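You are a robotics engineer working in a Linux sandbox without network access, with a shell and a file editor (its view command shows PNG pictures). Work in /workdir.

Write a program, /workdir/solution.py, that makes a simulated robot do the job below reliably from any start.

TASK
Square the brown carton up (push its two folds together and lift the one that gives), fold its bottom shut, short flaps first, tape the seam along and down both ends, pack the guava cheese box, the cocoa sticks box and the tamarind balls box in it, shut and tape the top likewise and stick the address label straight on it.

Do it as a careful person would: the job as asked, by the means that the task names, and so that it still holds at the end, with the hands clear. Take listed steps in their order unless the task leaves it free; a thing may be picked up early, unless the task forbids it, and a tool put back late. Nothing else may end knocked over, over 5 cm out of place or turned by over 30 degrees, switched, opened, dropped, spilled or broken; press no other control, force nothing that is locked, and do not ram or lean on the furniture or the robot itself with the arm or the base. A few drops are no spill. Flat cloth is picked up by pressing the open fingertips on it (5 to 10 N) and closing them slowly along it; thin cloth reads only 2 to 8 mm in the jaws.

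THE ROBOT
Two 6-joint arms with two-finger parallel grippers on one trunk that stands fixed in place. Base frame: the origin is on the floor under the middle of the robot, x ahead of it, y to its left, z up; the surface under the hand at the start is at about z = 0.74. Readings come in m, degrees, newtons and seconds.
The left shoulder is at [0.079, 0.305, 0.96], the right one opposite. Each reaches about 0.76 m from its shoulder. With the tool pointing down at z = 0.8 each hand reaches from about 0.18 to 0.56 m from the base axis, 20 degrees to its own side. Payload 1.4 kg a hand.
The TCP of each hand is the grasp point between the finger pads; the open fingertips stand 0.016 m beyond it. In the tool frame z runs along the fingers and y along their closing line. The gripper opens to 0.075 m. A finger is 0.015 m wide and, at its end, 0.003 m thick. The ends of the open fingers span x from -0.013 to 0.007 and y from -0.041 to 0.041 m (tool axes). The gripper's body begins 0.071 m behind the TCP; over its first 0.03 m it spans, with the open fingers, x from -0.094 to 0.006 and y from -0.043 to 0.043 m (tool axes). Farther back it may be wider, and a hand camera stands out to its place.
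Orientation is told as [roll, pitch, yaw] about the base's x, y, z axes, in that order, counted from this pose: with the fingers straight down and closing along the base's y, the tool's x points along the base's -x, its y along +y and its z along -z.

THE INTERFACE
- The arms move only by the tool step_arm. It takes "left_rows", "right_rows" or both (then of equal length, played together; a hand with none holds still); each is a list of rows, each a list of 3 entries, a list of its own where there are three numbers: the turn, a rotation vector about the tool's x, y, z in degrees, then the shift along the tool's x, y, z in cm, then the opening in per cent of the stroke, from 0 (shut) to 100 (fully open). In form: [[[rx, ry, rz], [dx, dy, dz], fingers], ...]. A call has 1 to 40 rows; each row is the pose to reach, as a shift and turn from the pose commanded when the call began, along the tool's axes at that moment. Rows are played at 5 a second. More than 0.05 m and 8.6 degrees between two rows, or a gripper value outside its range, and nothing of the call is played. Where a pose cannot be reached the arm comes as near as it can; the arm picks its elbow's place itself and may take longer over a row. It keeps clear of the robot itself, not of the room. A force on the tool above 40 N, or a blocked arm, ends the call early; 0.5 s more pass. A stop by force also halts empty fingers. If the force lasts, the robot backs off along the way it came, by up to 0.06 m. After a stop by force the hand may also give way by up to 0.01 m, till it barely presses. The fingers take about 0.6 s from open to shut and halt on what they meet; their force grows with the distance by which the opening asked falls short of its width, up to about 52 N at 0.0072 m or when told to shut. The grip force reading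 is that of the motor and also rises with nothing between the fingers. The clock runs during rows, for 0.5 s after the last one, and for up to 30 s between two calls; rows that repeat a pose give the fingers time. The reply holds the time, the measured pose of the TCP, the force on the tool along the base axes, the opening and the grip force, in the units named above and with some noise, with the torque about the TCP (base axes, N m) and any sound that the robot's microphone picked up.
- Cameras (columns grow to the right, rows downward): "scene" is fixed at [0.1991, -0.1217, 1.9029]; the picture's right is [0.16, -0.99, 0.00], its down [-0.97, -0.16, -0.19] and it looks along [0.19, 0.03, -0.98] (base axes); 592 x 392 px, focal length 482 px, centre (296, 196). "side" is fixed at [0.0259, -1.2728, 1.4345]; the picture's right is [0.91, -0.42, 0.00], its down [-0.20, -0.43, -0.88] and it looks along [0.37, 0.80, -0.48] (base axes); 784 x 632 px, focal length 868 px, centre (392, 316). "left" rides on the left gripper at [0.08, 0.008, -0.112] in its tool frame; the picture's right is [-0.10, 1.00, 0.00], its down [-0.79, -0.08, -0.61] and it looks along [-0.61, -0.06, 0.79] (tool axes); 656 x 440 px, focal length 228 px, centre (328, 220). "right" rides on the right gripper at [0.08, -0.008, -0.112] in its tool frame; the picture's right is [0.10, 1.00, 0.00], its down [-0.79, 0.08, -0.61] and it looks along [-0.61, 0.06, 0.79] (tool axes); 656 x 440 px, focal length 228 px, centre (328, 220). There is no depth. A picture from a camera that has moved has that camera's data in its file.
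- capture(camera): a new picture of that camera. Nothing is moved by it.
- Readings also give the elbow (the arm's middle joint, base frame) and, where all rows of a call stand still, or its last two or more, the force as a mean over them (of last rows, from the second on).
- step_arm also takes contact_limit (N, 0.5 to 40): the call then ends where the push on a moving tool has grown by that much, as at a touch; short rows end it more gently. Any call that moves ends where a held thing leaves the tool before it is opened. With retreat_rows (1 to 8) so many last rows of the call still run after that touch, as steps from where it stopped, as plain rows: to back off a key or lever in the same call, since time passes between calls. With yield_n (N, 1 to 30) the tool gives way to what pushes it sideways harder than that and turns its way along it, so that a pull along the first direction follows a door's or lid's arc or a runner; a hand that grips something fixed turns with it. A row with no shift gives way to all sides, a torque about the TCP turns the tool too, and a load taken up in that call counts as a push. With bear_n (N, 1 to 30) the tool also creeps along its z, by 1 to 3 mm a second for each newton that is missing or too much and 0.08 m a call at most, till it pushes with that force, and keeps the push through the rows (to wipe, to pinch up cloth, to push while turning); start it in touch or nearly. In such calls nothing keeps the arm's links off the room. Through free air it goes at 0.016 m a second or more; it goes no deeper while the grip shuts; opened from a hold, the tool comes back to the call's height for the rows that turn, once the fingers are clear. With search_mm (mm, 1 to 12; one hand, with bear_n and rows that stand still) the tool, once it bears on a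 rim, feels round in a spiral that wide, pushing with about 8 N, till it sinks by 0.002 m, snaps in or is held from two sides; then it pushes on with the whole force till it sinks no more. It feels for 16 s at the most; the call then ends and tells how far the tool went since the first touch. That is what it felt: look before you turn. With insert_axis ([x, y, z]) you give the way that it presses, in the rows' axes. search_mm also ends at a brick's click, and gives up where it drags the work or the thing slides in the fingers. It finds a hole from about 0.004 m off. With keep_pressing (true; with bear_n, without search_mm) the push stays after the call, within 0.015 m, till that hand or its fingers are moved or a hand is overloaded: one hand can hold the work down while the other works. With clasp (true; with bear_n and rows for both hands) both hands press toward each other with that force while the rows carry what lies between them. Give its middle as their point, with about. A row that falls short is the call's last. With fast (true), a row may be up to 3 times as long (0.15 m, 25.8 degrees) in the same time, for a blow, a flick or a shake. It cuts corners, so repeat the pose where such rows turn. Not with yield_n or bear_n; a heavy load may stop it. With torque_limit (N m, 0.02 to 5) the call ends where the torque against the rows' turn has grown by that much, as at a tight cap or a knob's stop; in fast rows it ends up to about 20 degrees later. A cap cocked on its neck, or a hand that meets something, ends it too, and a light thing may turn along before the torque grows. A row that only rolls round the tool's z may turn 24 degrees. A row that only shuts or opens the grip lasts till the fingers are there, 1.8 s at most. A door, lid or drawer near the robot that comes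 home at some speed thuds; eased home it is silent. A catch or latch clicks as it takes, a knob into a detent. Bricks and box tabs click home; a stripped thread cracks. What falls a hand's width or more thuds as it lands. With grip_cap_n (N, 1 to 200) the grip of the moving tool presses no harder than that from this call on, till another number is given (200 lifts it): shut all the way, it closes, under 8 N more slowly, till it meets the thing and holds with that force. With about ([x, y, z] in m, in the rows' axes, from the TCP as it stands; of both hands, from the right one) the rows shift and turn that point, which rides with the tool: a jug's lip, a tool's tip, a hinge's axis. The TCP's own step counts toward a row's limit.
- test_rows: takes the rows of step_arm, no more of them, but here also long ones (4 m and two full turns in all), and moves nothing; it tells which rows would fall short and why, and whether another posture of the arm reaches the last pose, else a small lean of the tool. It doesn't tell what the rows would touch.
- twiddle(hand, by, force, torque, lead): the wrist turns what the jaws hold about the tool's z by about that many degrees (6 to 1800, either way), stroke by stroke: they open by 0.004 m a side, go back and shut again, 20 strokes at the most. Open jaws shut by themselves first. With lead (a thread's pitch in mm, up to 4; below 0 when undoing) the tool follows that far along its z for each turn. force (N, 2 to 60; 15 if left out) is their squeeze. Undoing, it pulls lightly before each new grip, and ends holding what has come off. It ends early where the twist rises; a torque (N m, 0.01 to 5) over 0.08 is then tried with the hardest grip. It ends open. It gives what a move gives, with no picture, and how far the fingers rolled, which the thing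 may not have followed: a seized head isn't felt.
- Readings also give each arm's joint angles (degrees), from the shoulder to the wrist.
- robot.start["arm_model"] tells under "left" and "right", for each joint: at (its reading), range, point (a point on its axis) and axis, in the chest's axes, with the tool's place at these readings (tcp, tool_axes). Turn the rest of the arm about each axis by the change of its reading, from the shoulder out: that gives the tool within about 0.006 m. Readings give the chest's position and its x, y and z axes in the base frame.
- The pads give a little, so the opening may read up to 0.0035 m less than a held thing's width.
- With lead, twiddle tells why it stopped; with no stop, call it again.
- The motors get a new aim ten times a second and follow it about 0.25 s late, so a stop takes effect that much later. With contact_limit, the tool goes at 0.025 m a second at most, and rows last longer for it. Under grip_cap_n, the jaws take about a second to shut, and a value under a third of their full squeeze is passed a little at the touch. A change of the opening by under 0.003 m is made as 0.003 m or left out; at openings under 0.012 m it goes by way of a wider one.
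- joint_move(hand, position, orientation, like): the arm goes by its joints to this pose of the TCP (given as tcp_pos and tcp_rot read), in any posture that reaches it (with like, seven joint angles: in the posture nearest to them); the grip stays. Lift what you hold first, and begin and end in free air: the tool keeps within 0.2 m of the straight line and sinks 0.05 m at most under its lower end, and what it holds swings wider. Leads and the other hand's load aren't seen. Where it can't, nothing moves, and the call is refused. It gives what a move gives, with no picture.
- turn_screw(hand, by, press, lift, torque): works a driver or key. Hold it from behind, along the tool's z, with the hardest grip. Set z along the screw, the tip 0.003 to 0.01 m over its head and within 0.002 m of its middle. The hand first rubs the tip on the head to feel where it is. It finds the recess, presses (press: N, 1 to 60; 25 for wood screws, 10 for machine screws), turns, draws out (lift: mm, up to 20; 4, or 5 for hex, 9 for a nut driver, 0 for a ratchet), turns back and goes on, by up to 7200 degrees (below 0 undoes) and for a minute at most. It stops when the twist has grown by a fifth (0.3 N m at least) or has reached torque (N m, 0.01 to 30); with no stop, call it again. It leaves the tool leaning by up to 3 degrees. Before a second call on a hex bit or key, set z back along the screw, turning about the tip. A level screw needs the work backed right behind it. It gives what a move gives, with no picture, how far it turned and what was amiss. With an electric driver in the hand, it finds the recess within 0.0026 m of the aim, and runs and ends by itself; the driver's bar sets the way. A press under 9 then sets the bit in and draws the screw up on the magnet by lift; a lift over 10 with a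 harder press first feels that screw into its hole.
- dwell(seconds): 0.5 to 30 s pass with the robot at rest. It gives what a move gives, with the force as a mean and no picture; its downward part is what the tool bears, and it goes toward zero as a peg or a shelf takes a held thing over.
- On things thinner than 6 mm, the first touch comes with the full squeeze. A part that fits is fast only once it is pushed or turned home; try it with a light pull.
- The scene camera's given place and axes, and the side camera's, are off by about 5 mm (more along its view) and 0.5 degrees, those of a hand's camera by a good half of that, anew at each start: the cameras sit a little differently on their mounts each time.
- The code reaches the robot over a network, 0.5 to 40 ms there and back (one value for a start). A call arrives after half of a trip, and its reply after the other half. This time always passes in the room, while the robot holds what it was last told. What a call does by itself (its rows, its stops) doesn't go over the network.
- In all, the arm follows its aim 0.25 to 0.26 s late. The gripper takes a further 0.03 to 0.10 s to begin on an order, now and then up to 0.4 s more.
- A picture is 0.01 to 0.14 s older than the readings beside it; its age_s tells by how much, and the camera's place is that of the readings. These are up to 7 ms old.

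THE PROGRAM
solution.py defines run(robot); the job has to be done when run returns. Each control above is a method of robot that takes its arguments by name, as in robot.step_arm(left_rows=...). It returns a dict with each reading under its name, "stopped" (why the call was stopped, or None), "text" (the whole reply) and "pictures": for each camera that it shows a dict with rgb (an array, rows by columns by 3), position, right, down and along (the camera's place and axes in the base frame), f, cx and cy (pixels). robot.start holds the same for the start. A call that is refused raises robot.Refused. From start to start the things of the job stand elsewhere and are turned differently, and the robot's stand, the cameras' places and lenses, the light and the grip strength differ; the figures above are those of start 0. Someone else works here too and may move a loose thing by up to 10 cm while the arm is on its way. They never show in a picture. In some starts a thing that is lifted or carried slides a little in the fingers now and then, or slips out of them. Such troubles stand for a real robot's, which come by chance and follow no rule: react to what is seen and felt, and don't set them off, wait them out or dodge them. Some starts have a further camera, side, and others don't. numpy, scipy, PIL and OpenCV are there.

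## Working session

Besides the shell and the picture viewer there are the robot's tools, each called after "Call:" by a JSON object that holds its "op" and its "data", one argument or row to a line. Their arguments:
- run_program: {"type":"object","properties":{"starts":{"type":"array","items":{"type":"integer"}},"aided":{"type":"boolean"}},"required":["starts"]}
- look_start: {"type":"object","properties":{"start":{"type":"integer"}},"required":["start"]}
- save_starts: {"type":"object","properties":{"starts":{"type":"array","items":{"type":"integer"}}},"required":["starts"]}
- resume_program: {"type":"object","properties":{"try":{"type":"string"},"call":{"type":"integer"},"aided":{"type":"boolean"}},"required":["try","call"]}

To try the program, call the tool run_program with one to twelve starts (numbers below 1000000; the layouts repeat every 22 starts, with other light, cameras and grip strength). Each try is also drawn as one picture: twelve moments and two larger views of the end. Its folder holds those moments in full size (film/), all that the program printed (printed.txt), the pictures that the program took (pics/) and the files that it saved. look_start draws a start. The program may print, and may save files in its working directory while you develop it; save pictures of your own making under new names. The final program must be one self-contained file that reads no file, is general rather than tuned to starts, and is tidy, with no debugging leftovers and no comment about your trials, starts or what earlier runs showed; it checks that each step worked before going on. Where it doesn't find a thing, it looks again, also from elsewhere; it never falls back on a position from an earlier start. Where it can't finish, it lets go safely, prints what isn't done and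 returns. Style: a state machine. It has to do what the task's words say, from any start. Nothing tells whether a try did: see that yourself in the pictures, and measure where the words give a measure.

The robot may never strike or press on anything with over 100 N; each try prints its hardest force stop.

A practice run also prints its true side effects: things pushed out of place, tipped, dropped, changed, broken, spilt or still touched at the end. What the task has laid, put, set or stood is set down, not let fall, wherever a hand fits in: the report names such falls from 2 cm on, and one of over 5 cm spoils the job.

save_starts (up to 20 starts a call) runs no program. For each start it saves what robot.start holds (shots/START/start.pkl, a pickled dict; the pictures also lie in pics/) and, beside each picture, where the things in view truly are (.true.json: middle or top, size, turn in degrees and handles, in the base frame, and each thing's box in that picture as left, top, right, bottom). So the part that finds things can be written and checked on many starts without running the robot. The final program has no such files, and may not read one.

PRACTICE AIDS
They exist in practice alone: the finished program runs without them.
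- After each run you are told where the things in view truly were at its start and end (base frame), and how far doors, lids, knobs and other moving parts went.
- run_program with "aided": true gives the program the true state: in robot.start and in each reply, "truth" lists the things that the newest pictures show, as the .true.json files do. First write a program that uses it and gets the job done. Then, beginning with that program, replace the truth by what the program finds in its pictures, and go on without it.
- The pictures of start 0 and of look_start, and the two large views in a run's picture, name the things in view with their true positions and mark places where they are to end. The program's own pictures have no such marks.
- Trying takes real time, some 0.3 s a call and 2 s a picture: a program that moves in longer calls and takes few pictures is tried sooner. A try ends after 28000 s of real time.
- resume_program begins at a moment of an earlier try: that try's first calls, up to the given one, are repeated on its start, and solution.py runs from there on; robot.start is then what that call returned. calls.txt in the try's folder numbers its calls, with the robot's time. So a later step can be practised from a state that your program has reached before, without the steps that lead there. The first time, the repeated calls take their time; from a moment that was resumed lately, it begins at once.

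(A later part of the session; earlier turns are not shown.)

Call:
{"op": "run_program", "data": {
  "starts": [6,7,9,10,11,12,13],
  "aided": true
}}

```text
start 6: the program ran to its end; ended at 1211 s after 716 calls; force stops 0; side effects: none; picture: runs/104_start6/film.png
truly, at the start (base frame, m): brown carton middle [0.443, -0.206, 0.742], turned -103.0 degrees; guava cheese box middle [0.438, 0.205, 0.756], turned 118.0 degrees; brown carton inside top [0.399, -0.196, 0.813], turned -103.0 degrees; cocoa sticks box middle [0.478, 0.018, 0.758], turned -13.0 degrees; tamarind balls box middle [0.35, 0.073, 0.759], turned -85.0 degrees; address label middle [0.54, 0.129, 0.815], turned -82.0 degrees; brown carton left bottom flap middle [0.37, -0.153, 0.748], turned to 0.0 degrees (shut 90.0, open 0.0); brown carton front bottom flap middle [0.359, -0.186, 0.742], turned to 0.0 degrees (shut 90.0, open 0.0); brown carton left wall middle [0.451, -0.172, 0.748], turned to 2.0 degrees (shut 90.0, open 0.0); brown carton back bottom flap middle [0.327, -0.322, 0.751], turned to 0.0 degrees (shut 90.0, open 0.0); brown carton back wall middle [0.411, -0.342, 0.751], turned to 178.0 degrees (shut 90.0, open 0.0); brown carton right bottom flap middle [0.322, -0.357, 0.744], turned to -0.0 degrees (shut 90.0, open 0.0); brown carton left top flap middle [0.531, -0.19, 0.748], turned to 0.0 degrees (shut 90.0, open 0.0); brown carton front top flap middle [0.527, -0.225, 0.742], turned to 0.0 degrees (shut 90.0, open 0.0); brown carton right wall middle [0.403, -0.376, 0.744], turned to 2.0 degrees (shut 90.0, open 0.0); brown carton back top flap middle [0.495, -0.362, 0.751], turned to 0.0 degrees (shut 90.0, open 0.0)
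truly, at the end (base frame, m): brown carton middle [0.343, -0.107, 0.792], turned 91.0 degrees; guava cheese box middle [0.402, -0.1, 0.759], turned -179.0 degrees; cocoa sticks box middle [0.414, -0.046, 0.765], turned 2.0 degrees; address label middle [0.383, -0.103, 0.845], turned -179.0 degrees; red tape gun middle [0.503, -0.584, 0.769], turned -8.0 degrees
truly, parts that move: brown carton left bottom flap turns from 90 (shut) to 0 (open) degrees: 0 at the start, 0 to 92.5 on the way, 89.7 at the end; brown carton front bottom flap turns from 90 (shut) to 0 (open) degrees: 0 at the start, -2.1 to 90.4 on the way, 90 at the end; brown carton left wall turns from 90 (shut) to 0 (open) degrees: 2 at the start, 2 to 135 on the way, 89.8 at the end; brown carton back bottom flap turns from 90 (shut) to 0 (open) degrees: 0 at the start, -1.4 to 90.4 on the way, 90 at the end; brown carton back wall turns from 90 (shut) to 0 (open) degrees: 178 at the start, 45 to 178 on the way, 90.2 at the end; brown carton right bottom flap turns from 90 (shut) to 0 (open) degrees: -0 at the start, -0 to 94.9 on the way, 89.7 at the end; brown carton left top flap turns from 90 (shut) to 0 (open) degrees: 0 at the start, 0 to 93.8 on the way, 90 at the end; brown carton front top flap turns from 90 (shut) to 0 (open) degrees: 0 at the start, -2.1 to 90.4 on the way, 90.3 at the end

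start 7: the program ran to its end; ended at 165 s after 89 calls; force stops 0; side effects: parcel tamarind is still touched; parcel tamarind does not stay where it was left; picture: runs/104_start7/film.png
truly, at the start (base frame, m): brown carton middle [0.358, -0.254, 0.742], turned -71.0 degrees; guava cheese box middle [0.328, 0.146, 0.756], turned 42.0 degrees; brown carton inside top [0.316, -0.268, 0.813], turned -71.0 degrees; cocoa sticks box middle [0.367, -0.074, 0.758], turned -3.0 degrees; tamarind balls box middle [0.31, 0.013, 0.759], turned 91.0 degrees; address label middle [0.493, 0.088, 0.815], turned -68.0 degrees; brown carton left bottom flap middle [0.268, -0.247, 0.748], turned to 0.0 degrees (shut 90.0, open 0.0); brown carton front bottom flap middle [0.276, -0.282, 0.742], turned to 0.0 degrees (shut 90.0, open 0.0); brown carton left wall middle [0.346, -0.221, 0.748], turned to 2.0 degrees (shut 90.0, open 0.0); brown carton back bottom flap middle [0.321, -0.414, 0.751], turned to 0.0 degrees (shut 90.0, open 0.0); brown carton back wall middle [0.403, -0.386, 0.751], turned to 178.0 degrees (shut 90.0, open 0.0); brown carton right bottom flap middle [0.336, -0.446, 0.744], turned to -0.0 degrees (shut 90.0, open 0.0); brown carton left top flap middle [0.424, -0.194, 0.748], turned to 0.0 degrees (shut 90.0, open 0.0); label feeder middle [0.528, 0.102, 0.777], turned -68.0 degrees; brown carton front top flap middle [0.44, -0.226, 0.742], turned to 0.0 degrees (shut 90.0, open 0.0); brown carton right wall middle [0.414, -0.42, 0.744], turned to 2.0 degrees (shut 90.0, open 0.0)
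truly, at the end (base frame, m): guava cheese box middle [0.328, 0.146, 0.756], turned 42.0 degrees; brown carton inside top [0.316, -0.268, 0.813], turned -71.0 degrees; cocoa sticks box middle [0.367, -0.074, 0.758], turned -3.0 degrees; tamarind balls box middle [0.226, 0.083, 0.786], turned 91.0 degrees; address label middle [0.493, 0.088, 0.815], turned -68.0 degrees; label feeder middle [0.528, 0.102, 0.777], turned -68.0 degrees; brown carton left wall middle [0.346, -0.221, 0.748], turned to 2.0 degrees (shut 90.0, open 0.0); brown carton left bottom flap middle [0.268, -0.247, 0.748], turned to 0.0 degrees (shut 90.0, open 0.0); brown carton left top flap middle [0.424, -0.194, 0.748], turned to 0.0 degrees (shut 90.0, open 0.0); brown carton front bottom flap middle [0.276, -0.282, 0.742], turned to 0.0 degrees (shut 90.0, open 0.0); brown carton front top flap middle [0.44, -0.226, 0.742], turned to 0.0 degrees (shut 90.0, open 0.0)
truly, parts that move: brown carton left bottom flap turns from 90 (shut) to 0 (open) degrees: 0 at the start, 0 to 0 on the way, 0 at the end; brown carton front bottom flap turns from 90 (shut) to 0 (open) degrees: 0 at the start, 0 to 0 on the way, 0 at the end; brown carton left wall turns from 90 (shut) to 0 (open) degrees: 2 at the start, 2 to 2 on the way, 2 at the end; brown carton back bottom flap turns from 90 (shut) to 0 (open) degrees: 0 at the start, 0 to 0 on the way, 0 at the end; brown carton back wall turns from 90 (shut) to 0 (open) degrees: 178 at the start, 178 to 178 on the way, 178 at the end; brown carton right bottom flap turns from 90 (shut) to 0 (open) degrees: -0 at the start, -0 to -0 on the way, -0 at the end; brown carton left top flap turns from 90 (shut) to 0 (open) degrees: 0 at the start, 0 to 0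 on the way, 0 at the end; brown carton front top flap turns from 90 (shut) to 0 (open) degrees: 0 at the start, 0 to 0 on the way, 0 at the end

start 9: the program ran to its end; ended at 445 s after 269 calls; force stops 0; side effects: none; picture: runs/104_start9/film.png
truly, at the start (base frame, m): brown carton middle [0.376, -0.155, 0.742], turned -66.0 degrees; guava cheese box middle [0.503, 0.315, 0.756], turned -63.0 degrees; brown carton inside top [0.335, -0.173, 0.813], turned -66.0 degrees; cocoa sticks box middle [0.562, 0.018, 0.758], turned 149.0 degrees; tamarind balls box middle [0.306, 0.098, 0.759], turned -104.0 degrees; address label middle [0.537, 0.18, 0.815], turned -87.0 degrees; brown carton left bottom flap middle [0.286, -0.157, 0.748], turned to 0.0 degrees (shut 90.0, open 0.0); brown carton left wall middle [0.362, -0.123, 0.748], turned to 2.0 degrees (shut 90.0, open 0.0); brown carton front bottom flap middle [0.297, -0.19, 0.742], turned to 0.0 degrees (shut 90.0, open 0.0); brown carton left top flap middle [0.437, -0.089, 0.748], turned to 0.0 degrees (shut 90.0, open 0.0); brown carton front top flap middle [0.455, -0.12, 0.742], turned to 0.0 degrees (shut 90.0, open 0.0); brown carton back bottom flap middle [0.354, -0.318, 0.751], turned to 0.0 degrees (shut 90.0, open 0.0); brown carton back wall middle [0.433, -0.283, 0.751], turned to 178.0 degrees (shut 90.0, open 0.0); label feeder middle [0.574, 0.182, 0.777], turned -87.0 degrees; brown carton right bottom flap middle [0.372, -0.349, 0.744], turned to -0.0 degrees (shut 90.0, open 0.0); brown carton back top flap middle [0.512, -0.248, 0.751], turned to 0.0 degrees (shut 90.0, open 0.0)
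truly, at the end (base frame, m): brown carton middle [0.285, -0.069, 0.807], turned -9.0 degrees; guava cheese box middle [0.503, 0.315, 0.756], turned -63.0 degrees; cocoa sticks box middle [0.296, -0.448, 0.758], turned 120.0 degrees; tamarind balls box middle [0.324, 0.119, 0.759], turned -180.0 degrees; address label middle [0.537, 0.18, 0.815], turned -87.0 degrees; red tape gun middle [0.498, -0.565, 0.769], turned 35.0 degrees
truly, parts that move: brown carton left bottom flap turns from 90 (shut) to 0 (open) degrees: 0 at the start, 0 to 9 on the way, 0.4 at the end; brown carton left wall turns from 90 (shut) to 0 (open) degrees: 2 at the start, 2 to 135 on the way, 26.1 at the end; brown carton front bottom flap turns from 90 (shut) to 0 (open) degrees: 0 at the start, -9.1 to 1.2 on the way, -0.3 at the end; brown carton left top flap turns from 90 (shut) to 0 (open) degrees: 0 at the start, 0 to 0.4 on the way, 0.4 at the end; brown carton front top flap turns from 90 (shut) to 0 (open) degrees: 0 at the start, -1.4 to 1.3 on the way, -1.1 at the end; brown carton back bottom flap turns from 90 (shut) to 0 (open) degrees: 0 at the start, -13.1 to 6.1 on the way, 1.1 at the end; brown carton back wall turns from 90 (shut) to 0 (open) degrees: 178 at the start, 45 to 178 on the way, 153.9 at the end; brown carton right bottom flap turns from 90 (shut) to 0 (open) degrees: -0 at the start, -5.4 to 4.8 on the way, -1.1 at the end

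start 10: the program ran to its end; ended at 545 s after 318 calls; force stops 0; side effects: none; picture: runs/104_start10/film.png
truly, at the start (base frame, m): brown carton middle [0.503, -0.135, 0.742], turned -98.0 degrees; guava cheese box middle [0.367, 0.151, 0.756], turned -1.0 degrees; brown carton inside top [0.459, -0.129, 0.813], turned -98.0 degrees; cocoa sticks box middle [0.544, 0.039, 0.758], turned -3.0 degrees; tamarind balls box middle [0.49, 0.128, 0.759], turned -77.0 degrees; address label middle [0.571, 0.175, 0.815], turned -82.0 degrees; brown carton front bottom flap middle [0.418, -0.123, 0.742], turned to 0.0 degrees (shut 90.0, open 0.0); brown carton left bottom flap middle [0.426, -0.089, 0.748], turned to 0.0 degrees (shut 90.0, open 0.0); brown carton back bottom flap middle [0.399, -0.262, 0.751], turned to 0.0 degrees (shut 90.0, open 0.0); brown carton right bottom flap middle [0.398, -0.297, 0.744], turned to -0.0 degrees (shut 90.0, open 0.0); brown carton left wall middle [0.508, -0.1, 0.748], turned to 2.0 degrees (shut 90.0, open 0.0); brown carton back wall middle [0.484, -0.273, 0.751], turned to 178.0 degrees (shut 90.0, open 0.0); brown carton right wall middle [0.479, -0.308, 0.744], turned to 2.0 degrees (shut 90.0, open 0.0); brown carton left top flap middle [0.589, -0.111, 0.748], turned to 0.0 degrees (shut 90.0, open 0.0); brown carton front top flap middle [0.589, -0.146, 0.742], turned to 0.0 degrees (shut 90.0, open 0.0); brown carton back top flap middle [0.57, -0.285, 0.751], turned to 0.0 degrees (shut 90.0, open 0.0)
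truly, at the end (base frame, m): brown carton middle [0.361, -0.126, 0.861], turned -86.0 degrees; guava cheese box middle [0.367, 0.151, 0.756], turned -1.0 degrees; brown carton inside top [0.432, -0.121, 0.906], turned -86.0 degrees; cocoa sticks box middle [0.343, -0.44, 0.758], turned 30.0 degrees; tamarind balls box middle [0.49, 0.128, 0.759], turned -77.0 degrees; address label middle [0.571, 0.175, 0.815], turned -82.0 degrees; red tape gun middle [0.52, -0.558, 0.769], turned 35.0 degrees; brown carton right bottom flap middle [0.438, -0.193, 0.908], turned to 90.0 degrees (shut 90.0, open 0.0); brown carton right wall middle [0.44, -0.229, 0.861], turned to 89.0 degrees (shut 90.0, open 0.0)
truly, parts that move: brown carton front bottom flap turns from 90 (shut) to 0 (open) degrees: 0 at the start, 0 to 90.3 on the way, 90.3 at the end; brown carton left bottom flap turns from 90 (shut) to 0 (open) degrees: 0 at the start, 0 to 94.7 on the way, 90 at the end; brown carton back bottom flap turns from 90 (shut) to 0 (open) degrees: 0 at the start, -4 to 90.3 on the way, 90.3 at the end; brown carton right bottom flap turns from 90 (shut) to 0 (open) degrees: -0 at the start, -0 to 99 on the way, 90 at the end; brown carton left wall turns from 90 (shut) to 0 (open) degrees: 2 at the start, 2 to 135 on the way, 89 at the end; brown carton back wall turns from 90 (shut) to 0 (open) degrees: 178 at the start, 45 to 178 on the way, 91 at the end; brown carton right wall turns from 90 (shut) to 0 (open) degrees: 2 at the start, 2 to 135 on the way, 89 at the end; brown carton left top flap turns from 90 (shut) to 0 (open) degrees: 0 at the start, 0 to 0 on the way, 0 at the end

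start 11: the program ran to its end; ended at 161 s after 92 calls; force stops 0; side effects: none; picture: runs/104_start11/film.png
truly, at the start (base frame, m): guava cheese box middle [0.288, 0.057, 0.756], turned 58.0 degrees; brown carton inside top [0.359, -0.213, 0.813], turned -76.0 degrees; cocoa sticks box middle [0.369, -0.049, 0.758], turned 0.0 degrees; tamarind balls box middle [0.476, 0.006, 0.759], turned -87.0 degrees; address label middle [0.559, 0.033, 0.815], turned -96.0 degrees; brown carton back bottom flap middle [0.352, -0.359, 0.751], turned to 0.0 degrees (shut 90.0, open 0.0); brown carton front bottom flap middle [0.319, -0.223, 0.742], turned to 0.0 degrees (shut 90.0, open 0.0); brown carton back wall middle [0.436, -0.338, 0.751], turned to 178.0 degrees (shut 90.0, open 0.0); brown carton right bottom flap middle [0.364, -0.392, 0.744], turned to -0.0 degrees (shut 90.0, open 0.0); brown carton left bottom flap middle [0.314, -0.188, 0.748], turned to 0.0 degrees (shut 90.0, open 0.0); brown carton left wall middle [0.394, -0.168, 0.748], turned to 2.0 degrees (shut 90.0, open 0.0); brown carton back top flap middle [0.52, -0.317, 0.751], turned to 0.0 degrees (shut 90.0, open 0.0); brown carton front top flap middle [0.486, -0.182, 0.742], turned to 0.0 degrees (shut 90.0, open 0.0); brown carton right top flap middle [0.524, -0.352, 0.744], turned to -0.0 degrees (shut 90.0, open 0.0); brown carton left top flap middle [0.474, -0.148, 0.748], turned to 0.0 degrees (shut 90.0, open 0.0); red tape gun middle [0.406, -0.531, 0.769], turned 8.0 degrees
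truly, at the end (base frame, m): guava cheese box middle [0.344, 0.104, 0.756], turned 0.0 degrees; brown carton inside top [0.359, -0.213, 0.813], turned -76.0 degrees; cocoa sticks box middle [0.324, 0.203, 0.758], turned -30.0 degrees; tamarind balls box middle [0.476, 0.006, 0.759], turned -87.0 degrees; address label middle [0.559, 0.033, 0.815], turned -96.0 degrees; red tape gun middle [0.406, -0.531, 0.769], turned 8.0 degrees
truly, parts that move: brown carton back bottom flap turns from 90 (shut) to 0 (open) degrees: 0 at the start, 0 to 0 on the way, 0 at the end; brown carton front bottom flap turns from 90 (shut) to 0 (open) degrees: 0 at the start, 0 to 0 on the way, 0 at the end; brown carton back wall turns from 90 (shut) to 0 (open) degrees: 178 at the start, 178 to 178 on the way, 178 at the end; brown carton right bottom flap turns from 90 (shut) to 0 (open) degrees: -0 at the start, -0 to -0 on the way, -0 at the end; brown carton left bottom flap turns from 90 (shut) to 0 (open) degrees: 0 at the start, 0 to 0 on the way, 0 at the end; brown carton left wall turns from 90 (shut) to 0 (open) degrees: 2 at the start, 2 to 2 on the way, 2 at the end; brown carton back top flap turns from 90 (shut) to 0 (open) degrees: 0 at the start, 0 to 0 on the way, 0 at the end; brown carton front top flap turns from 90 (shut) to 0 (open) degrees: 0 at the start, 0 to 0 on the way, 0 at the end

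start 12: the program ran to its end; ended at 895 s after 548 calls; force stops 0; side effects: none; picture: runs/104_start12/film.png
truly, at the start (base frame, m): brown carton middle [0.428, -0.217, 0.742], turned 172.0 degrees; guava cheese box middle [0.274, 0.069, 0.756], turned 112.0 degrees; brown carton inside top [0.434, -0.173, 0.813], turned 172.0 degrees; cocoa sticks box middle [0.53, 0.043, 0.758], turned -110.0 degrees; tamarind balls box middle [0.401, 0.091, 0.759], turned -72.0 degrees; address label middle [0.47, 0.216, 0.815], turned -74.0 degrees; brown carton back wall middle [0.289, -0.197, 0.751], turned to 178.0 degrees (shut 90.0, open 0.0); brown carton back bottom flap middle [0.302, -0.112, 0.751], turned to 0.0 degrees (shut 90.0, open 0.0); brown carton front bottom flap middle [0.44, -0.132, 0.742], turned to 0.0 degrees (shut 90.0, open 0.0); brown carton right bottom flap middle [0.266, -0.111, 0.744], turned to -0.0 degrees (shut 90.0, open 0.0); brown carton left wall middle [0.463, -0.222, 0.748], turned to 2.0 degrees (shut 90.0, open 0.0); brown carton left bottom flap middle [0.474, -0.14, 0.748], turned to 0.0 degrees (shut 90.0, open 0.0); brown carton back top flap middle [0.277, -0.283, 0.751], turned to 0.0 degrees (shut 90.0, open 0.0); brown carton front top flap middle [0.416, -0.303, 0.742], turned to 0.0 degrees (shut 90.0, open 0.0); brown carton right top flap middle [0.243, -0.274, 0.744], turned to -0.0 degrees (shut 90.0, open 0.0); brown carton left top flap middle [0.451, -0.304, 0.748], turned to 0.0 degrees (shut 90.0, open 0.0)
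truly, at the end (base frame, m): brown carton middle [0.355, -0.104, 0.792], turned 90.0 degrees; guava cheese box middle [0.417, -0.159, 0.763], turned -3.0 degrees; brown carton inside top [0.426, -0.104, 0.748], turned 90.0 degrees; cocoa sticks box middle [0.371, 0.146, 0.758], turned -153.0 degrees; tamarind balls box middle [0.407, -0.046, 0.766], turned -175.0 degrees; address label middle [0.47, 0.216, 0.815], turned -74.0 degrees; brown carton right wall middle [0.426, 0.004, 0.792], turned to 88.7 degrees (shut 90.0, open 0.0); brown carton right bottom flap middle [0.427, -0.031, 0.746], turned to 89.9 degrees (shut 90.0, open 0.0); brown carton right top flap middle [0.426, 0.0, 0.875], turned to 7.6 degrees (shut 90.0, open 0.0); brown carton front bottom flap middle [0.39, -0.104, 0.742], turned to 90.2 degrees (shut 90.0, open 0.0); brown carton front top flap middle [0.354, -0.104, 0.879], turned to -1.0 degrees (shut 90.0, open 0.0); brown carton back bottom flap middle [0.463, -0.101, 0.742], turned to 90.2 degrees (shut 90.0, open 0.0); label feeder middle [0.506, 0.227, 0.777], turned -74.0 degrees; brown carton back wall middle [0.498, -0.101, 0.792], turned to 91.3 degrees (shut 90.0, open 0.0); brown carton left bottom flap middle [0.426, -0.174, 0.746], turned to 89.9 degrees (shut 90.0, open 0.0); brown carton back top flap middle [0.498, -0.101, 0.879], turned to 0.2 degrees (shut 90.0, open 0.0)
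truly, parts that move: brown carton back wall turns from 90 (shut) to 0 (open) degrees: 178 at the start, 45 to 178 on the way, 91.3 at the end; brown carton back bottom flap turns from 90 (shut) to 0 (open) degrees: 0 at the start, -4.2 to 90.3 on the way, 90.2 at the end; brown carton front bottom flap turns from 90 (shut) to 0 (open) degrees: 0 at the start, 0 to 90.4 on the way, 90.2 at the end; brown carton right bottom flap turns from 90 (shut) to 0 (open) degrees: -0 at the start, -0 to 96.6 on the way, 89.9 at the end; brown carton left wall turns from 90 (shut) to 0 (open) degrees: 2 at the start, 2 to 135 on the way, 88.7 at the end; brown carton left bottom flap turns from 90 (shut) to 0 (open) degrees: 0 at the start, 0 to 92 on the way, 89.9 at the end; brown carton back top flap turns from 90 (shut) to 0 (open) degrees: 0 at the start, -3.3 to 3.9 on the way, 0.2 at the end; brown carton front top flap turns from 90 (shut) to 0 (open) degrees: 0 at the start, -1.2 to 6.7 on the way, -1 at the end

start 13: the program ran to its end; ended at 354 s after 202 calls; force stops 0; side effects: none; picture: runs/104_start13/film.png
truly, at the start (base frame, m): brown carton middle [0.295, -0.157, 0.742], turned -86.0 degrees; guava cheese box middle [0.229, 0.1, 0.756], turned -96.0 degrees; brown carton inside top [0.25, -0.16, 0.813], turned -86.0 degrees; cocoa sticks box middle [0.52, 0.011, 0.758], turned 7.0 degrees; tamarind balls box middle [0.325, 0.048, 0.759], turned -153.0 degrees; address label middle [0.329, 0.195, 0.815], turned -65.0 degrees; label feeder middle [0.363, 0.211, 0.777], turned -65.0 degrees; brown carton left wall middle [0.292, -0.121, 0.748], turned to 2.0 degrees (shut 90.0, open 0.0); brown carton left bottom flap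 middle [0.21, -0.127, 0.748], turned to 0.0 degrees (shut 90.0, open 0.0); brown carton front bottom flap middle [0.209, -0.163, 0.742], turned to 0.0 degrees (shut 90.0, open 0.0); brown carton left top flap middle [0.375, -0.116, 0.748], turned to 0.0 degrees (shut 90.0, open 0.0); brown carton front top flap middle [0.381, -0.151, 0.742], turned to 0.0 degrees (shut 90.0, open 0.0); brown carton back wall middle [0.305, -0.296, 0.751], turned to 178.0 degrees (shut 90.0, open 0.0); brown carton back bottom flap middle [0.218, -0.302, 0.751], turned to 0.0 degrees (shut 90.0, open 0.0); brown carton back top flap middle [0.391, -0.29, 0.751], turned to 0.0 degrees (shut 90.0, open 0.0); leaflet middle [0.699, -0.113, 0.873], turned -92.0 degrees
truly, at the end (base frame, m): brown carton middle [0.436, -0.001, 0.742], turned -96.0 degrees; guava cheese box middle [0.229, 0.1, 0.756], turned -96.0 degrees; cocoa sticks box middle [0.221, 0.24, 0.758], turned -90.0 degrees; tamarind balls box middle [0.481, 0.132, 0.759], turned 174.0 degrees; address label middle [0.329, 0.195, 0.815], turned -65.0 degrees; brown carton back wall middle [0.435, -0.014, 0.885], turned to 95.5 degrees (shut 90.0, open 0.0); brown carton back bottom flap middle [0.349, -0.006, 0.885], turned to 0.0 degrees (shut 90.0, open 0.0); brown carton back top flap middle [0.521, -0.023, 0.885], turned to 0.0 degrees (shut 90.0, open 0.0); brown carton right bottom flap middle [0.343, -0.106, 0.813], turned to -0.0 degrees (shut 90.0, open 0.0); brown carton right wall middle [0.425, -0.114, 0.813], turned to 84.5 degrees (shut 90.0, open 0.0); brown carton left wall middle [0.446, 0.099, 0.814], turned to 84.5 degrees (shut 90.0, open 0.0); brown carton right top flap middle [0.507, -0.122, 0.813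], turned to -0.0 degrees (shut 90.0, open 0.0); brown carton left bottom flap middle [0.364, 0.107, 0.814], turned to 0.0 degrees (shut 90.0, open 0.0); brown carton left top flap middle [0.528, 0.09, 0.814], turned to 0.0 degrees (shut 90.0, open 0.0); brown carton front bottom flap middle [0.35, 0.007, 0.742], turned to 0.0 degrees (shut 90.0, open 0.0); label feeder middle [0.363, 0.211, 0.777], turned -65.0 degrees
truly, parts that move: brown carton left wall turns from 90 (shut) to 0 (open) degrees: 2 at the start, 2 to 135 on the way, 84.5 at the end; brown carton left bottom flap turns from 90 (shut) to 0 (open) degrees: 0 at the start, 0 to 0 on the way, 0 at the end; brown carton front bottom flap turns from 90 (shut) to 0 (open) degrees: 0 at the start, 0 to 0 on the way, 0 at the end; brown carton left top flap turns from 90 (shut) to 0 (open) degrees: 0 at the start, 0 to 0 on the way, 0 at the end; brown carton front top flap turns from 90 (shut) to 0 (open) degrees: 0 at the start, 0 to 0 on the way, 0 at the end; brown carton back wall turns from 90 (shut) to 0 (open) degrees: 178 at the start, 45 to 178 on the way, 95.5 at the end; brown carton back bottom flap turns from 90 (shut) to 0 (open) degrees: 0 at the start, 0 to 0 on the way, 0 at the end; brown carton back top flap turns from 90 (shut) to 0 (open) degrees: 0 at the start, 0 to 0 on the way, 0 at the end
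```

```bash
cd /workdir; cat > T <<'E'
#!/bin/bash
# summary of the last run: troubles with context, and the end
r=$(ls runs | tail -1 | cut -d_ -f1); for d in runs/${1:-$r}_start${S:-*}; do s=${d#*start}; S=$s N=999 W=330 ./G ${1:-$r} | sed -E "s/'(move|stepwise|move_together|play):[0-9]+',? ?//g; s/'//g; s/; the commanded pose is now the measured one//; s/ \(the readings are from after the stop\)//" > tmp/log; echo "== $s: $(tail -2 tmp/log | cut -c1-40 | tr '\n' ' ')"; grep -E "has moved|LOST|reach,|stopped in|thud" tmp/log | grep -v -E "TROUBLE|While" | cut -c1-150 | head -${H:-4}; grep -B${B:-4} -m1 TROUBLE tmp/log | grep -vE "LOST|^ \[[0-9]+\] stopped"; grep TROUBLE tmp/log | tail -n +2 | cut -c1-160; grep -A12 Traceback tmp/log | tail -5; done
E
chmod +x T; ./T
```

```text
== 10:  [318] peek trouble None -86.0 w_ b _ _  [318] t=542 end, real 655 cpu 64 
 [300] heard: snap
[300] t=520 put the tape gun down
 [308] tape .81 [.509 -.558] 34.6 | [.52 -.558 35]
[308] t=534 lay the carton on its end
 TROUBLE: there is no way to carry the carton [lay_on_end:1879, tumble:1839, carry:1803]
 TROUBLE: there is no way to carry the carton [lay_on_end:1879, tumble:1839, carry:1803]
== 11:  [92] peek trouble None -76.0 w_ b _ _ _ [92] t=160 end, real 310 cpu 115 
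 [52] guava .90 [.293 .054] 58.0 | [.288 .057 58]
 [65] guava .90 [.352 .1] -.6 | [.344 .104 0]
 [69] cocoa .88 [.373 -.051] -.0 | [.369 -.049 0]
 [82] cocoa .67 [.331 .2] -30.2 | [.324 .203 -30]
 TROUBLE: there is no way to move the tamarind balls box [make_room:1649, set_aside:2020, carry_box:1323]
 TROUBLE: there is no way to move the tamarind balls box [make_room:1649, set_aside:2020, carry_box:1323]
== 12:  [548] peek trouble [.427 -.102 .792] 90 [548] t=895 end, real 946 cpu 79 
 [523] stopped in row 5 (right hand): the held thing left the tool
 again: the cocoa sticks box has been brought within reach
[512] t=842 pack the third box
 [518] cocoa .90 [.331 .081] 30.0 | [.332 .082 -150]
 TROUBLE: stopped in row 5 (right hand): the held thing left the tool [pack:2041, ]
 TROUBLE: the right hand missed the cocoa sticks box [pack:2040, take:1254]
== 13:  [202] peek trouble [.436 -.008 .813] -9 [202] t=350 end, real 444 cpu 78 
[47] t=85 make room
 [52] tamar .74 [.336 .048] 27.8 | [.325 .048 -153]
 [65] tamar .70 [.491 .12] -.6 | [.48 .121 179]
 [69] cocoa .89 [.531 .011] 7.1 | [.52 .011 7]
 TROUBLE: the left arm finds no free way [make_room:1649, set_aside:2020, carry_box:1329, put_down:1300, travel:1035, route:1116]
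 TROUBLE: there is no way to get at the carton [stand_up:1871, push_into_reach:1860, choose:1143]
== 6: Done. [716] t=1211 end, real 1362 cpu 112 
 again: the cocoa sticks box has moved
 [454] stopped in row 5 (right hand): the held thing left the tool
 again: the cocoa sticks box has been brought within reach
[443] t=749 pack the second box
 [449] cocoa .72 [.332 .082] -31.3 | [.323 .079 -30]
 TROUBLE: stopped in row 5 (right hand): the held thing left the tool [pack:2041, ]
== 7:  [89] peek trouble None None w2.0 b 0 0  [89] t=165 end, real 217 cpu 39 
 [58] right hand out of reach, approached as far as the arm can: row 4 (row 4: the arm would meet the robots body; short by .006 m and .0 degrees)
 [60] right hand out of reach, approached as far as the arm can: row 2 (row 2: the arm would meet the robots body; short by .017 m and .0 degrees)
 [83] right hand out of reach, approached as far as the arm can: row 4 (row 4: the arm would meet the robots body; short by .005 m and .0 degrees)
 [85] right hand out of reach, approached as far as the arm can: row 2 (row 2: the arm would meet the robots body; short by .017 m and .0 degrees)
[47] t=85 make room
 [52] tamar .73 [.316 .006] 90.2 | [.31 .013 91]
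 [58] right hand out of reach, approached as far as the arm can: row 4 (row 4: the arm would meet the robots body; short by .006 m and .0 degrees)
 [60] right hand out of reach, approached as far as the arm can: row 2 (row 2: the arm would meet the robots body; short by .017 m and .0 degrees)
 TROUBLE: right hand out of reach, approached as far as the arm can: row 2 (row 2: the arm would meet the robots body; short by .017 m and .0 degrees) [make_room:1649, set_aside:2020, carry_box:1329, put_down:1301, close_in:1238, ]
 TROUBLE: right hand out of reach, approached as far as the arm can: row 2 (row 2: the arm would meet the robots body; short by .017 m and .0 degrees) [make_roo
== 9:  [269] peek trouble None -9.0 w_ b _ _ _ [269] t=442 end, real 468 cpu 52 
 [236] left hand out of reach, approached as far as the arm can: row 17 (row 17: the arm would meet the robots body; short by .005 m and 1.0 degrees)
 [256] brown LOST .11 [.296 -.096] -7.9 | [.347 -.079 .775] -9.0 w26.1 b _ -0 -1 1 top 0 -1 -1 1
 [265] brown LOST .13 [.296 -.096] -7.9 | None None w_ b _ _ _ _ top _ _ _ _
[217] t=345 fold the bottom shut
 [224] brown .86 [.427 -.113] -89.2 | [.421 -.112 .861] -90.0 w81.1 b 0 1 -0 1 top 0 1 -0 _
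 [235] brown .40 [.296 -.096] -7.9 | [.347 -.079 .775] -9.0 w26.1 b 0 -0 -1 1 top _ -1 -1 1
 [236] left hand out of reach, approached as far as the arm can: row 17 (row 17: the arm would meet the robots body; short by .005 m and 1.0 degrees)
 TROUBLE: the left hand missed the flap [fold_flaps:1887, fold_long_flaps:1940, pinch:1260]
 TROUBLE: the brown carton is not to be seen [fold_flaps:1885, centre:1834, carry:1808, approach:1229, find:1220]
```

```bash
cd /workdir && ls && wc -l parts/*.py job.py && cat cfg.json && ls runs | tail -12
```

```text
D
G
L
M
R
T
__pycache__
_t.py
body.py
build.py
cfg.json
crop.py
dev.py
dry.py
ed.py
exp.py
feas.py
harness.py
job.py
kin.py
lay
layout.py
map.py
mklay.py
mont.py
parts
pics
rig.py
runs
shots
solution.py
start0
stub.py
syn
tmp
vis.py
   171 parts/a_geometry.py
   152 parts/b_arm.py
   227 parts/c_things.py
   251 parts/d_vision.py
   121 parts/e_world.py
   212 parts/f_rig.py
   370 parts/g_skills.py
   641 parts/h_job.py
  2159 job.py
  4304 total
{"fails":1}
099_start1
100_start1
101_start1
102_start1
103_start1
104_start10
104_start11
104_start12
104_start13
104_start6
104_start7
104_start9
```

```bash
cd /workdir && cat parts/a_geometry.py parts/b_arm.py
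```

```text
"""Make up a brown carton, pack three boxes in it, tape it shut and label it.

The job is a state machine (class Job). Things are found by fitting their outlines to the
pictures; the same fit calibrates the arms and the cameras. Lengths are in metres, angles in
degrees and forces in newtons.
"""
import collections
import copy
import functools
import heapq
import itertools
import math
import re

import cv2
import numpy as np
from scipy.spatial.transform import Rotation

TABLE = 0.74
UP = np.array([0.0, 0.0, 1.0])
TIP = np.array([0.0, 0.0, 0.016])
TOOL_DOWN = np.diag([-1.0, 1.0, -1.0])
RANDOM = np.random.default_rng(0)


class Trouble(Exception):
    """A step did not work; it may be tried again."""


class Moved(Trouble):
    """A thing is not where a step was planned for; the step has to be planned anew."""


# ------------------------------------------------------------------------------ geometry

def cos_sin(angle):
    return math.cos(math.radians(angle)), math.sin(math.radians(angle))


def rx(angle):
    c, s = cos_sin(angle)
    return np.array([[1, 0, 0], [0, c, -s], [0, s, c]])


def ry(angle):
    c, s = cos_sin(angle)
    return np.array([[c, 0, s], [0, 1, 0], [-s, 0, c]])


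def rz(angle):
    c, s = cos_sin(angle)
    return np.array([[c, -s, 0], [s, c, 0], [0, 0, 1]])


def norm(vectors):
    return np.linalg.norm(vectors, axis=-1)


def unit(vectors):
    return np.asarray(vectors) / norm(vectors)[..., None]


def heading(vector):
    return math.degrees(math.atan2(vector[1], vector[0]))


def nearest(angle, wanted, period=180):
    """The angle, changed by whole periods to lie nearest to the wanted one."""
    return (angle - wanted + period / 2) % period - period / 2 + wanted


def aim(azimuth, dip, roll=0):
    """Tool axes that point along an azimuth and dip below level; unrolled, the camera is below."""
    return rz(azimuth) @ ry(90 + dip) @ rz(roll)


class Pose:
    """A place and three axes. As a tool's aim it also carries the wrench to exert there."""

    def __init__(self, p=(0, 0, 0), R=np.eye(3), wrench=np.zeros(6)):
        self.p, self.R, self.wrench = np.asarray(p, float), R, wrench

    def __matmul__(self, other):
        if isinstance(other, Pose):
            return Pose(self.p + self.R @ other.p, self.R @ other.R)
        return np.asarray(other, float) @ self.R.T + self.p

    @property
    def yaw(self):
        return heading(self.R[:, 0])

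    def inverse(self):
        return Pose(-self.R.T @ self.p, self.R.T)

    def moved(self, shift):
        return Pose(self.p + shift, self.R)

    def raised(self, height):
        return self.moved(height * UP)

    def backed(self, distance):
        return self.moved(-distance * self.R[:, 2])

    def turned(self, R):
        return Pose(self.p, self.R @ R)

    def pressing(self, force, at=TIP):
        return Pose(self.p, self.R, np.r_[force, np.cross(self.R @ at, force)])

    def turn_to(self, other):
        return Rotation.from_matrix(self.R.T @ other.R).as_rotvec(degrees=True)

    def toward(self, other, share):
        return Pose(self.p + (other.p - self.p) * share,
                    self.R @ rotation(self.turn_to(other) * share),
                    self.wrench + (other.wrench - self.wrench) * share)


def rotation(vector):
    return cv2.Rodrigues(np.radians(vector))[0]


def tip_at(point, R, tip=TIP):
    """The tool pose with these axes that puts the fingertips on a point."""
    return Pose(point - R @ tip, R)


CUBE = np.array(list(itertools.product((0.0, 1.0), repeat=3)))


def block(low, high):
    """The eight corners of a cuboid."""
    return low + CUBE * np.subtract(high, low)


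def beads(first, last, radius, count):
    """A row of balls, each as x, y, z and radius."""
    return np.c_[np.linspace(first, last, count), np.full(count, radius)]


def lattice(low, high, step=0.025):
    """Points that fill a cuboid, as balls of no size."""
    axes = [np.linspace(a, b, math.ceil((b - a) / step) + 1) for a, b in zip(low, high)]
    return np.array(list(itertools.product(*axes, [0])))


def placed(pose, balls):
    return np.c_[pose @ balls[:, :3], balls[:, 3]]


def ball_gap(some, others):
    return (norm(some[:, None, :3] - others[:, :3]) - some[:, None, 3] - others[:, 3]).min()


class Solids:
    """Cuboids to keep clear of."""

    def __init__(self, blocks):
        blocks = np.asarray(blocks)
        edges = blocks[:, [4, 2, 1]] - blocks[:, :1]
        self.axes, self.half = unit(edges), norm(edges) / 2
        self.origin = np.einsum('bij,bj->bi', self.axes, blocks.mean(1))

    def gaps(self, balls):
        local = (balls[:, :3] @ self.axes.reshape(-1, 3).T).reshape(len(balls), -1, 3)
        beyond = np.abs(local - self.origin) - self.half
        distance = norm(np.maximum(beyond, 0)) + np.minimum(beyond.max(2), 0)
        return distance.min(1) - balls[:, 3]

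    def gap(self, balls):
        return self.gaps(balls).min()
# ------------------------------------------------------------------------------ the arms

FULL_OPENING = 0.075
FINGER = np.vstack([[(0, .002, .012, .004), (-.002, .003, 0, .007), (-.004, .005, -.016, .009),
                     (-.024, .005, -.018, .008)],
                    beads((-.006, .011, -.036), (-.04, .011, -.038), .012, 3),
                    beads((-.005, .014, -.056), (-.084, .014, -.058), .012, 4)])
PALM = np.vstack([beads((-.008, y, -.08), (-.08, y, -.08), .014, 4) for y in (-.03, 0, .03)]
                 + [beads((-.044, 0, -.11), (-.044, 0, -.175), .033, 3), [(-.08, 0, -.1, .018)]])
CAMERA = np.array([0.08, 0.0, -0.112])
STALK = np.vstack([beads((0, 0, -.126), (.06, 0, -.123), .009, 5), [(.088, 0, -.122, .021)]])


class Arm:
    """One arm: its kinematics, its calibration and its last readings.

    Joints are yaw, shoulder, elbow, wrist pitch, wrist swing and roll. The calibration x holds
    the six joints' offsets, the shift and the tilt of the arm's foot, and the shift and the turn
    of the camera on its mount.
    """

    UPPER, FORE, WRIST, HAND, OFFSET, BEND = 0.264, 0.2522, 0.074, 0.1663, 0.0439, 13.76
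    LOW = np.array([-148.0, -88, 24, -88, -88, -118])
    HIGH = np.array([148.0, 118, 175, 88, 88, 118])
    SERVO_GIVE = np.array([0.2, 0.2, 0.2, 4.2, 4.2, 4.2])
    GEAR_GIVE = np.array([0.04, 0.04, 0.04, 0.4, 0.4, 0.4])
    GEAR_PLAY = np.array([0, 0, 0, 0.12, 0.12, 0.12])
    LINK_WEIGHTS = np.array([13.7, 9.8, 4.4, 3.9, 5.9])

    def __init__(self, name):
        self.name = name
        self.side = 1 if name == 'left' else -1
        self.base = np.array([0.06, 0.3 * self.side, 0.96])
        self.x = np.zeros(17)
        self.sigma = np.array([0.4, 0.4, 0.4, 0.8, 1.2, 3.0] + [0.003] * 3 + [0.3, 0.8]
                              + [0.003, 0.003, 0.006] + [0.3] * 3)
        self.trim = np.zeros(6)
        self.jaws = FULL_OPENING
        self.load = self.grip = None
        self.reading = self.angles = self.opening = self.force = None
        self.goal = self.sent = None
        self.in_step = False

    def read(self, reply):
        if f'{self.name}_tcp_pos' in reply:
            turn = Rotation.from_euler('xyz', reply[f'{self.name}_tcp_rot'], degrees=True)
            self.reading = Pose(reply[f'{self.name}_tcp_pos'], turn.as_matrix() @ TOOL_DOWN)
            self.angles = reply[f'{self.name}_joint angles']
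            self.opening = reply[f'{self.name}_opening']
            self.force = np.array(reply[f'{self.name}_contact_force'])

    @property
    def cargo(self):
        """The bulk of the thing held, as balls in the tool's frame."""
        return placed(self.grip.inverse(), self.load.balls) if self.load else np.zeros((0, 4))

    def bearing(self, point):
        return heading(point - self.base)

    def upright(self, point):
        """The fingertips on a point of the table, and the tool as upright as the reach allows."""
        dip = np.interp(norm((point - self.base)[:2]), (0.16, 0.26, 0.43, 0.56), (112, 92, 92, 67))
        return tip_at(point, aim(self.bearing(point), dip))

    def joints(self, pose):
        wrist = pose @ (-self.OFFSET, 0, -self.HAND) - self.base
        yaw = heading(wrist)
        R = rz(-yaw) @ pose.R
        pitch = nearest(heading((R[2, 2], R[0, 2])), 120, 360)
        swing = math.degrees(math.asin(np.clip(R[1, 2], -1, 1)))
        roll = heading((ry(pitch) @ rx(-swing)).T @ R[:, 0])
        c, s = cos_sin(pitch)
        out, up = math.hypot(*wrist[:2]) - 0.02 - self.WRIST * s, wrist[2] - self.WRIST * c
        stretch = (out ** 2 + up ** 2 - self.UPPER ** 2 - self.FORE ** 2) / (2 * self.UPPER * self.FORE)
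        bend = math.degrees(math.acos(np.clip(stretch, -1, 1)))
        c, s = cos_sin(bend)
        shoulder = heading((up, out)) - heading((self.UPPER + self.FORE * c, self.FORE * s))
        elbow = bend + self.BEND
        return np.array([yaw, shoulder, elbow, pitch - shoulder - elbow, swing, roll])

    def slack(self, pose):
        """By how many degrees the pose stays within the joints' ranges."""
        q = self.joints(pose) - self.x[:6]
        return min((q - self.LOW).min(), (self.HIGH - q).min())

    def chain(self, q):
        """The places of shoulder, elbow and both wrist joints, the wrist's axes and the tool."""
        plane = rz(q[0])
        wrist_axes = plane @ ry(q[1] + q[2] + q[3])
        shoulder = self.base + 0.02 * plane[:, 0]
        elbow = shoulder + self.UPPER * plane @ ry(q[1])[:, 2]
        wrist = elbow + self.FORE * plane @ ry(q[1] + q[2] - self.BEND)[:, 2]
        knuckle = wrist + self.WRIST * wrist_axes[:, 2]
        R = wrist_axes @ rx(-q[4]) @ rz(q[5])
        tool = Pose(knuckle + R @ (self.OFFSET, 0, self.HAND), R)
        return shoulder, elbow, wrist, knuckle, wrist_axes, tool

    def tool(self, q):
        return self.chain(q)[-1]

    def torques(self, q, wrench):
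        """The joint torques that bear the links, and those that bear the cargo and the wrench."""
        shoulder, elbow, wrist, knuckle, wrist_axes, tool = self.chain(q)
        axes = np.array([UP] + [wrist_axes[:, 1]] * 3 + [-wrist_axes[:, 0], tool.R[:, 2]])
        pivots = np.array([self.base, shoulder, elbow, wrist, knuckle, knuckle])
        middles = np.array([(shoulder + elbow) / 2, (elbow + wrist) / 2, (wrist + knuckle) / 2,
                            knuckle + 0.02 * axes[5], knuckle + 0.08 * axes[5]])
        rise = np.cross(axes[:, None], middles - pivots[:, None])[..., 2]
        loads = np.cross(axes, tool.p - pivots) @ wrench[:3] + axes @ wrench[3:]
        if self.load:
            loads += self.load.weight * np.cross(axes, tool @ self.cargo[:, :3].mean(0) - pivots)[:, 2]
        return np.triu(rise, -1) @ self.LINK_WEIGHTS, loads

    def misreading(self, q, wrench):
        """True joint angles less read ones."""
        torque = sum(self.torques(q, wrench))
        return self.x[:6] - self.GEAR_GIVE * torque - self.GEAR_PLAY * np.tanh(torque / 0.05)

    @property
    def footing(self):
        """What takes a pose of the arm as drawn to that of the arm as mounted."""
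        return Pose(self.base + self.x[6:9], rx(self.x[9]) @ ry(self.x[10])) @ Pose(-self.base)

    def order(self, pose):
        """The pose to command so that the tool truly comes to this one and exerts its wrench."""
        q = self.joints(self.footing.inverse() @ pose)
        give = self.SERVO_GIVE * self.torques(q, pose.wrench)[1]
        return self.tool(q - self.misreading(q, pose.wrench) + give + self.trim)

    @property
    def pose(self):
        """Where the tool truly is."""
        q = self.joints(self.reading)
        return self.footing @ self.tool(q + self.misreading(q, self.goal.wrench))

    @property
    def lag(self):
        """By how much the fingertips fall short of their goal."""
        return self.goal @ TIP - self.pose @ TIP

    def balls(self, q, jaws=None):
        """The arm's bulk: upper arm (6 balls), forearm (6), wrist (4), hand, camera and cargo."""
        shoulder, elbow, wrist, knuckle, wrist_axes, tool = self.chain(q)
        finger = FINGER + (0, (self.jaws if jaws is None else jaws) / 2, 0, 0)
        hand = np.vstack([PALM, finger, finger * (1, -1, 1, 1), STALK, self.cargo])
        hump = elbow - 0.06 * rz(q[0]) @ ry(q[1] + q[2])[:, 0]
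        motor = -wrist_axes[:, 0]
        return np.vstack([beads(shoulder, elbow, 0.045, 6),
                          beads(hump, (5 * wrist + hump) / 6, 0.053, 6),
                          beads(wrist, (wrist + knuckle) / 2, 0.04, 2),
                          beads(knuckle + 0.045 * motor, knuckle + 0.072 * motor, 0.035, 2),
                          placed(tool, hand)])
```

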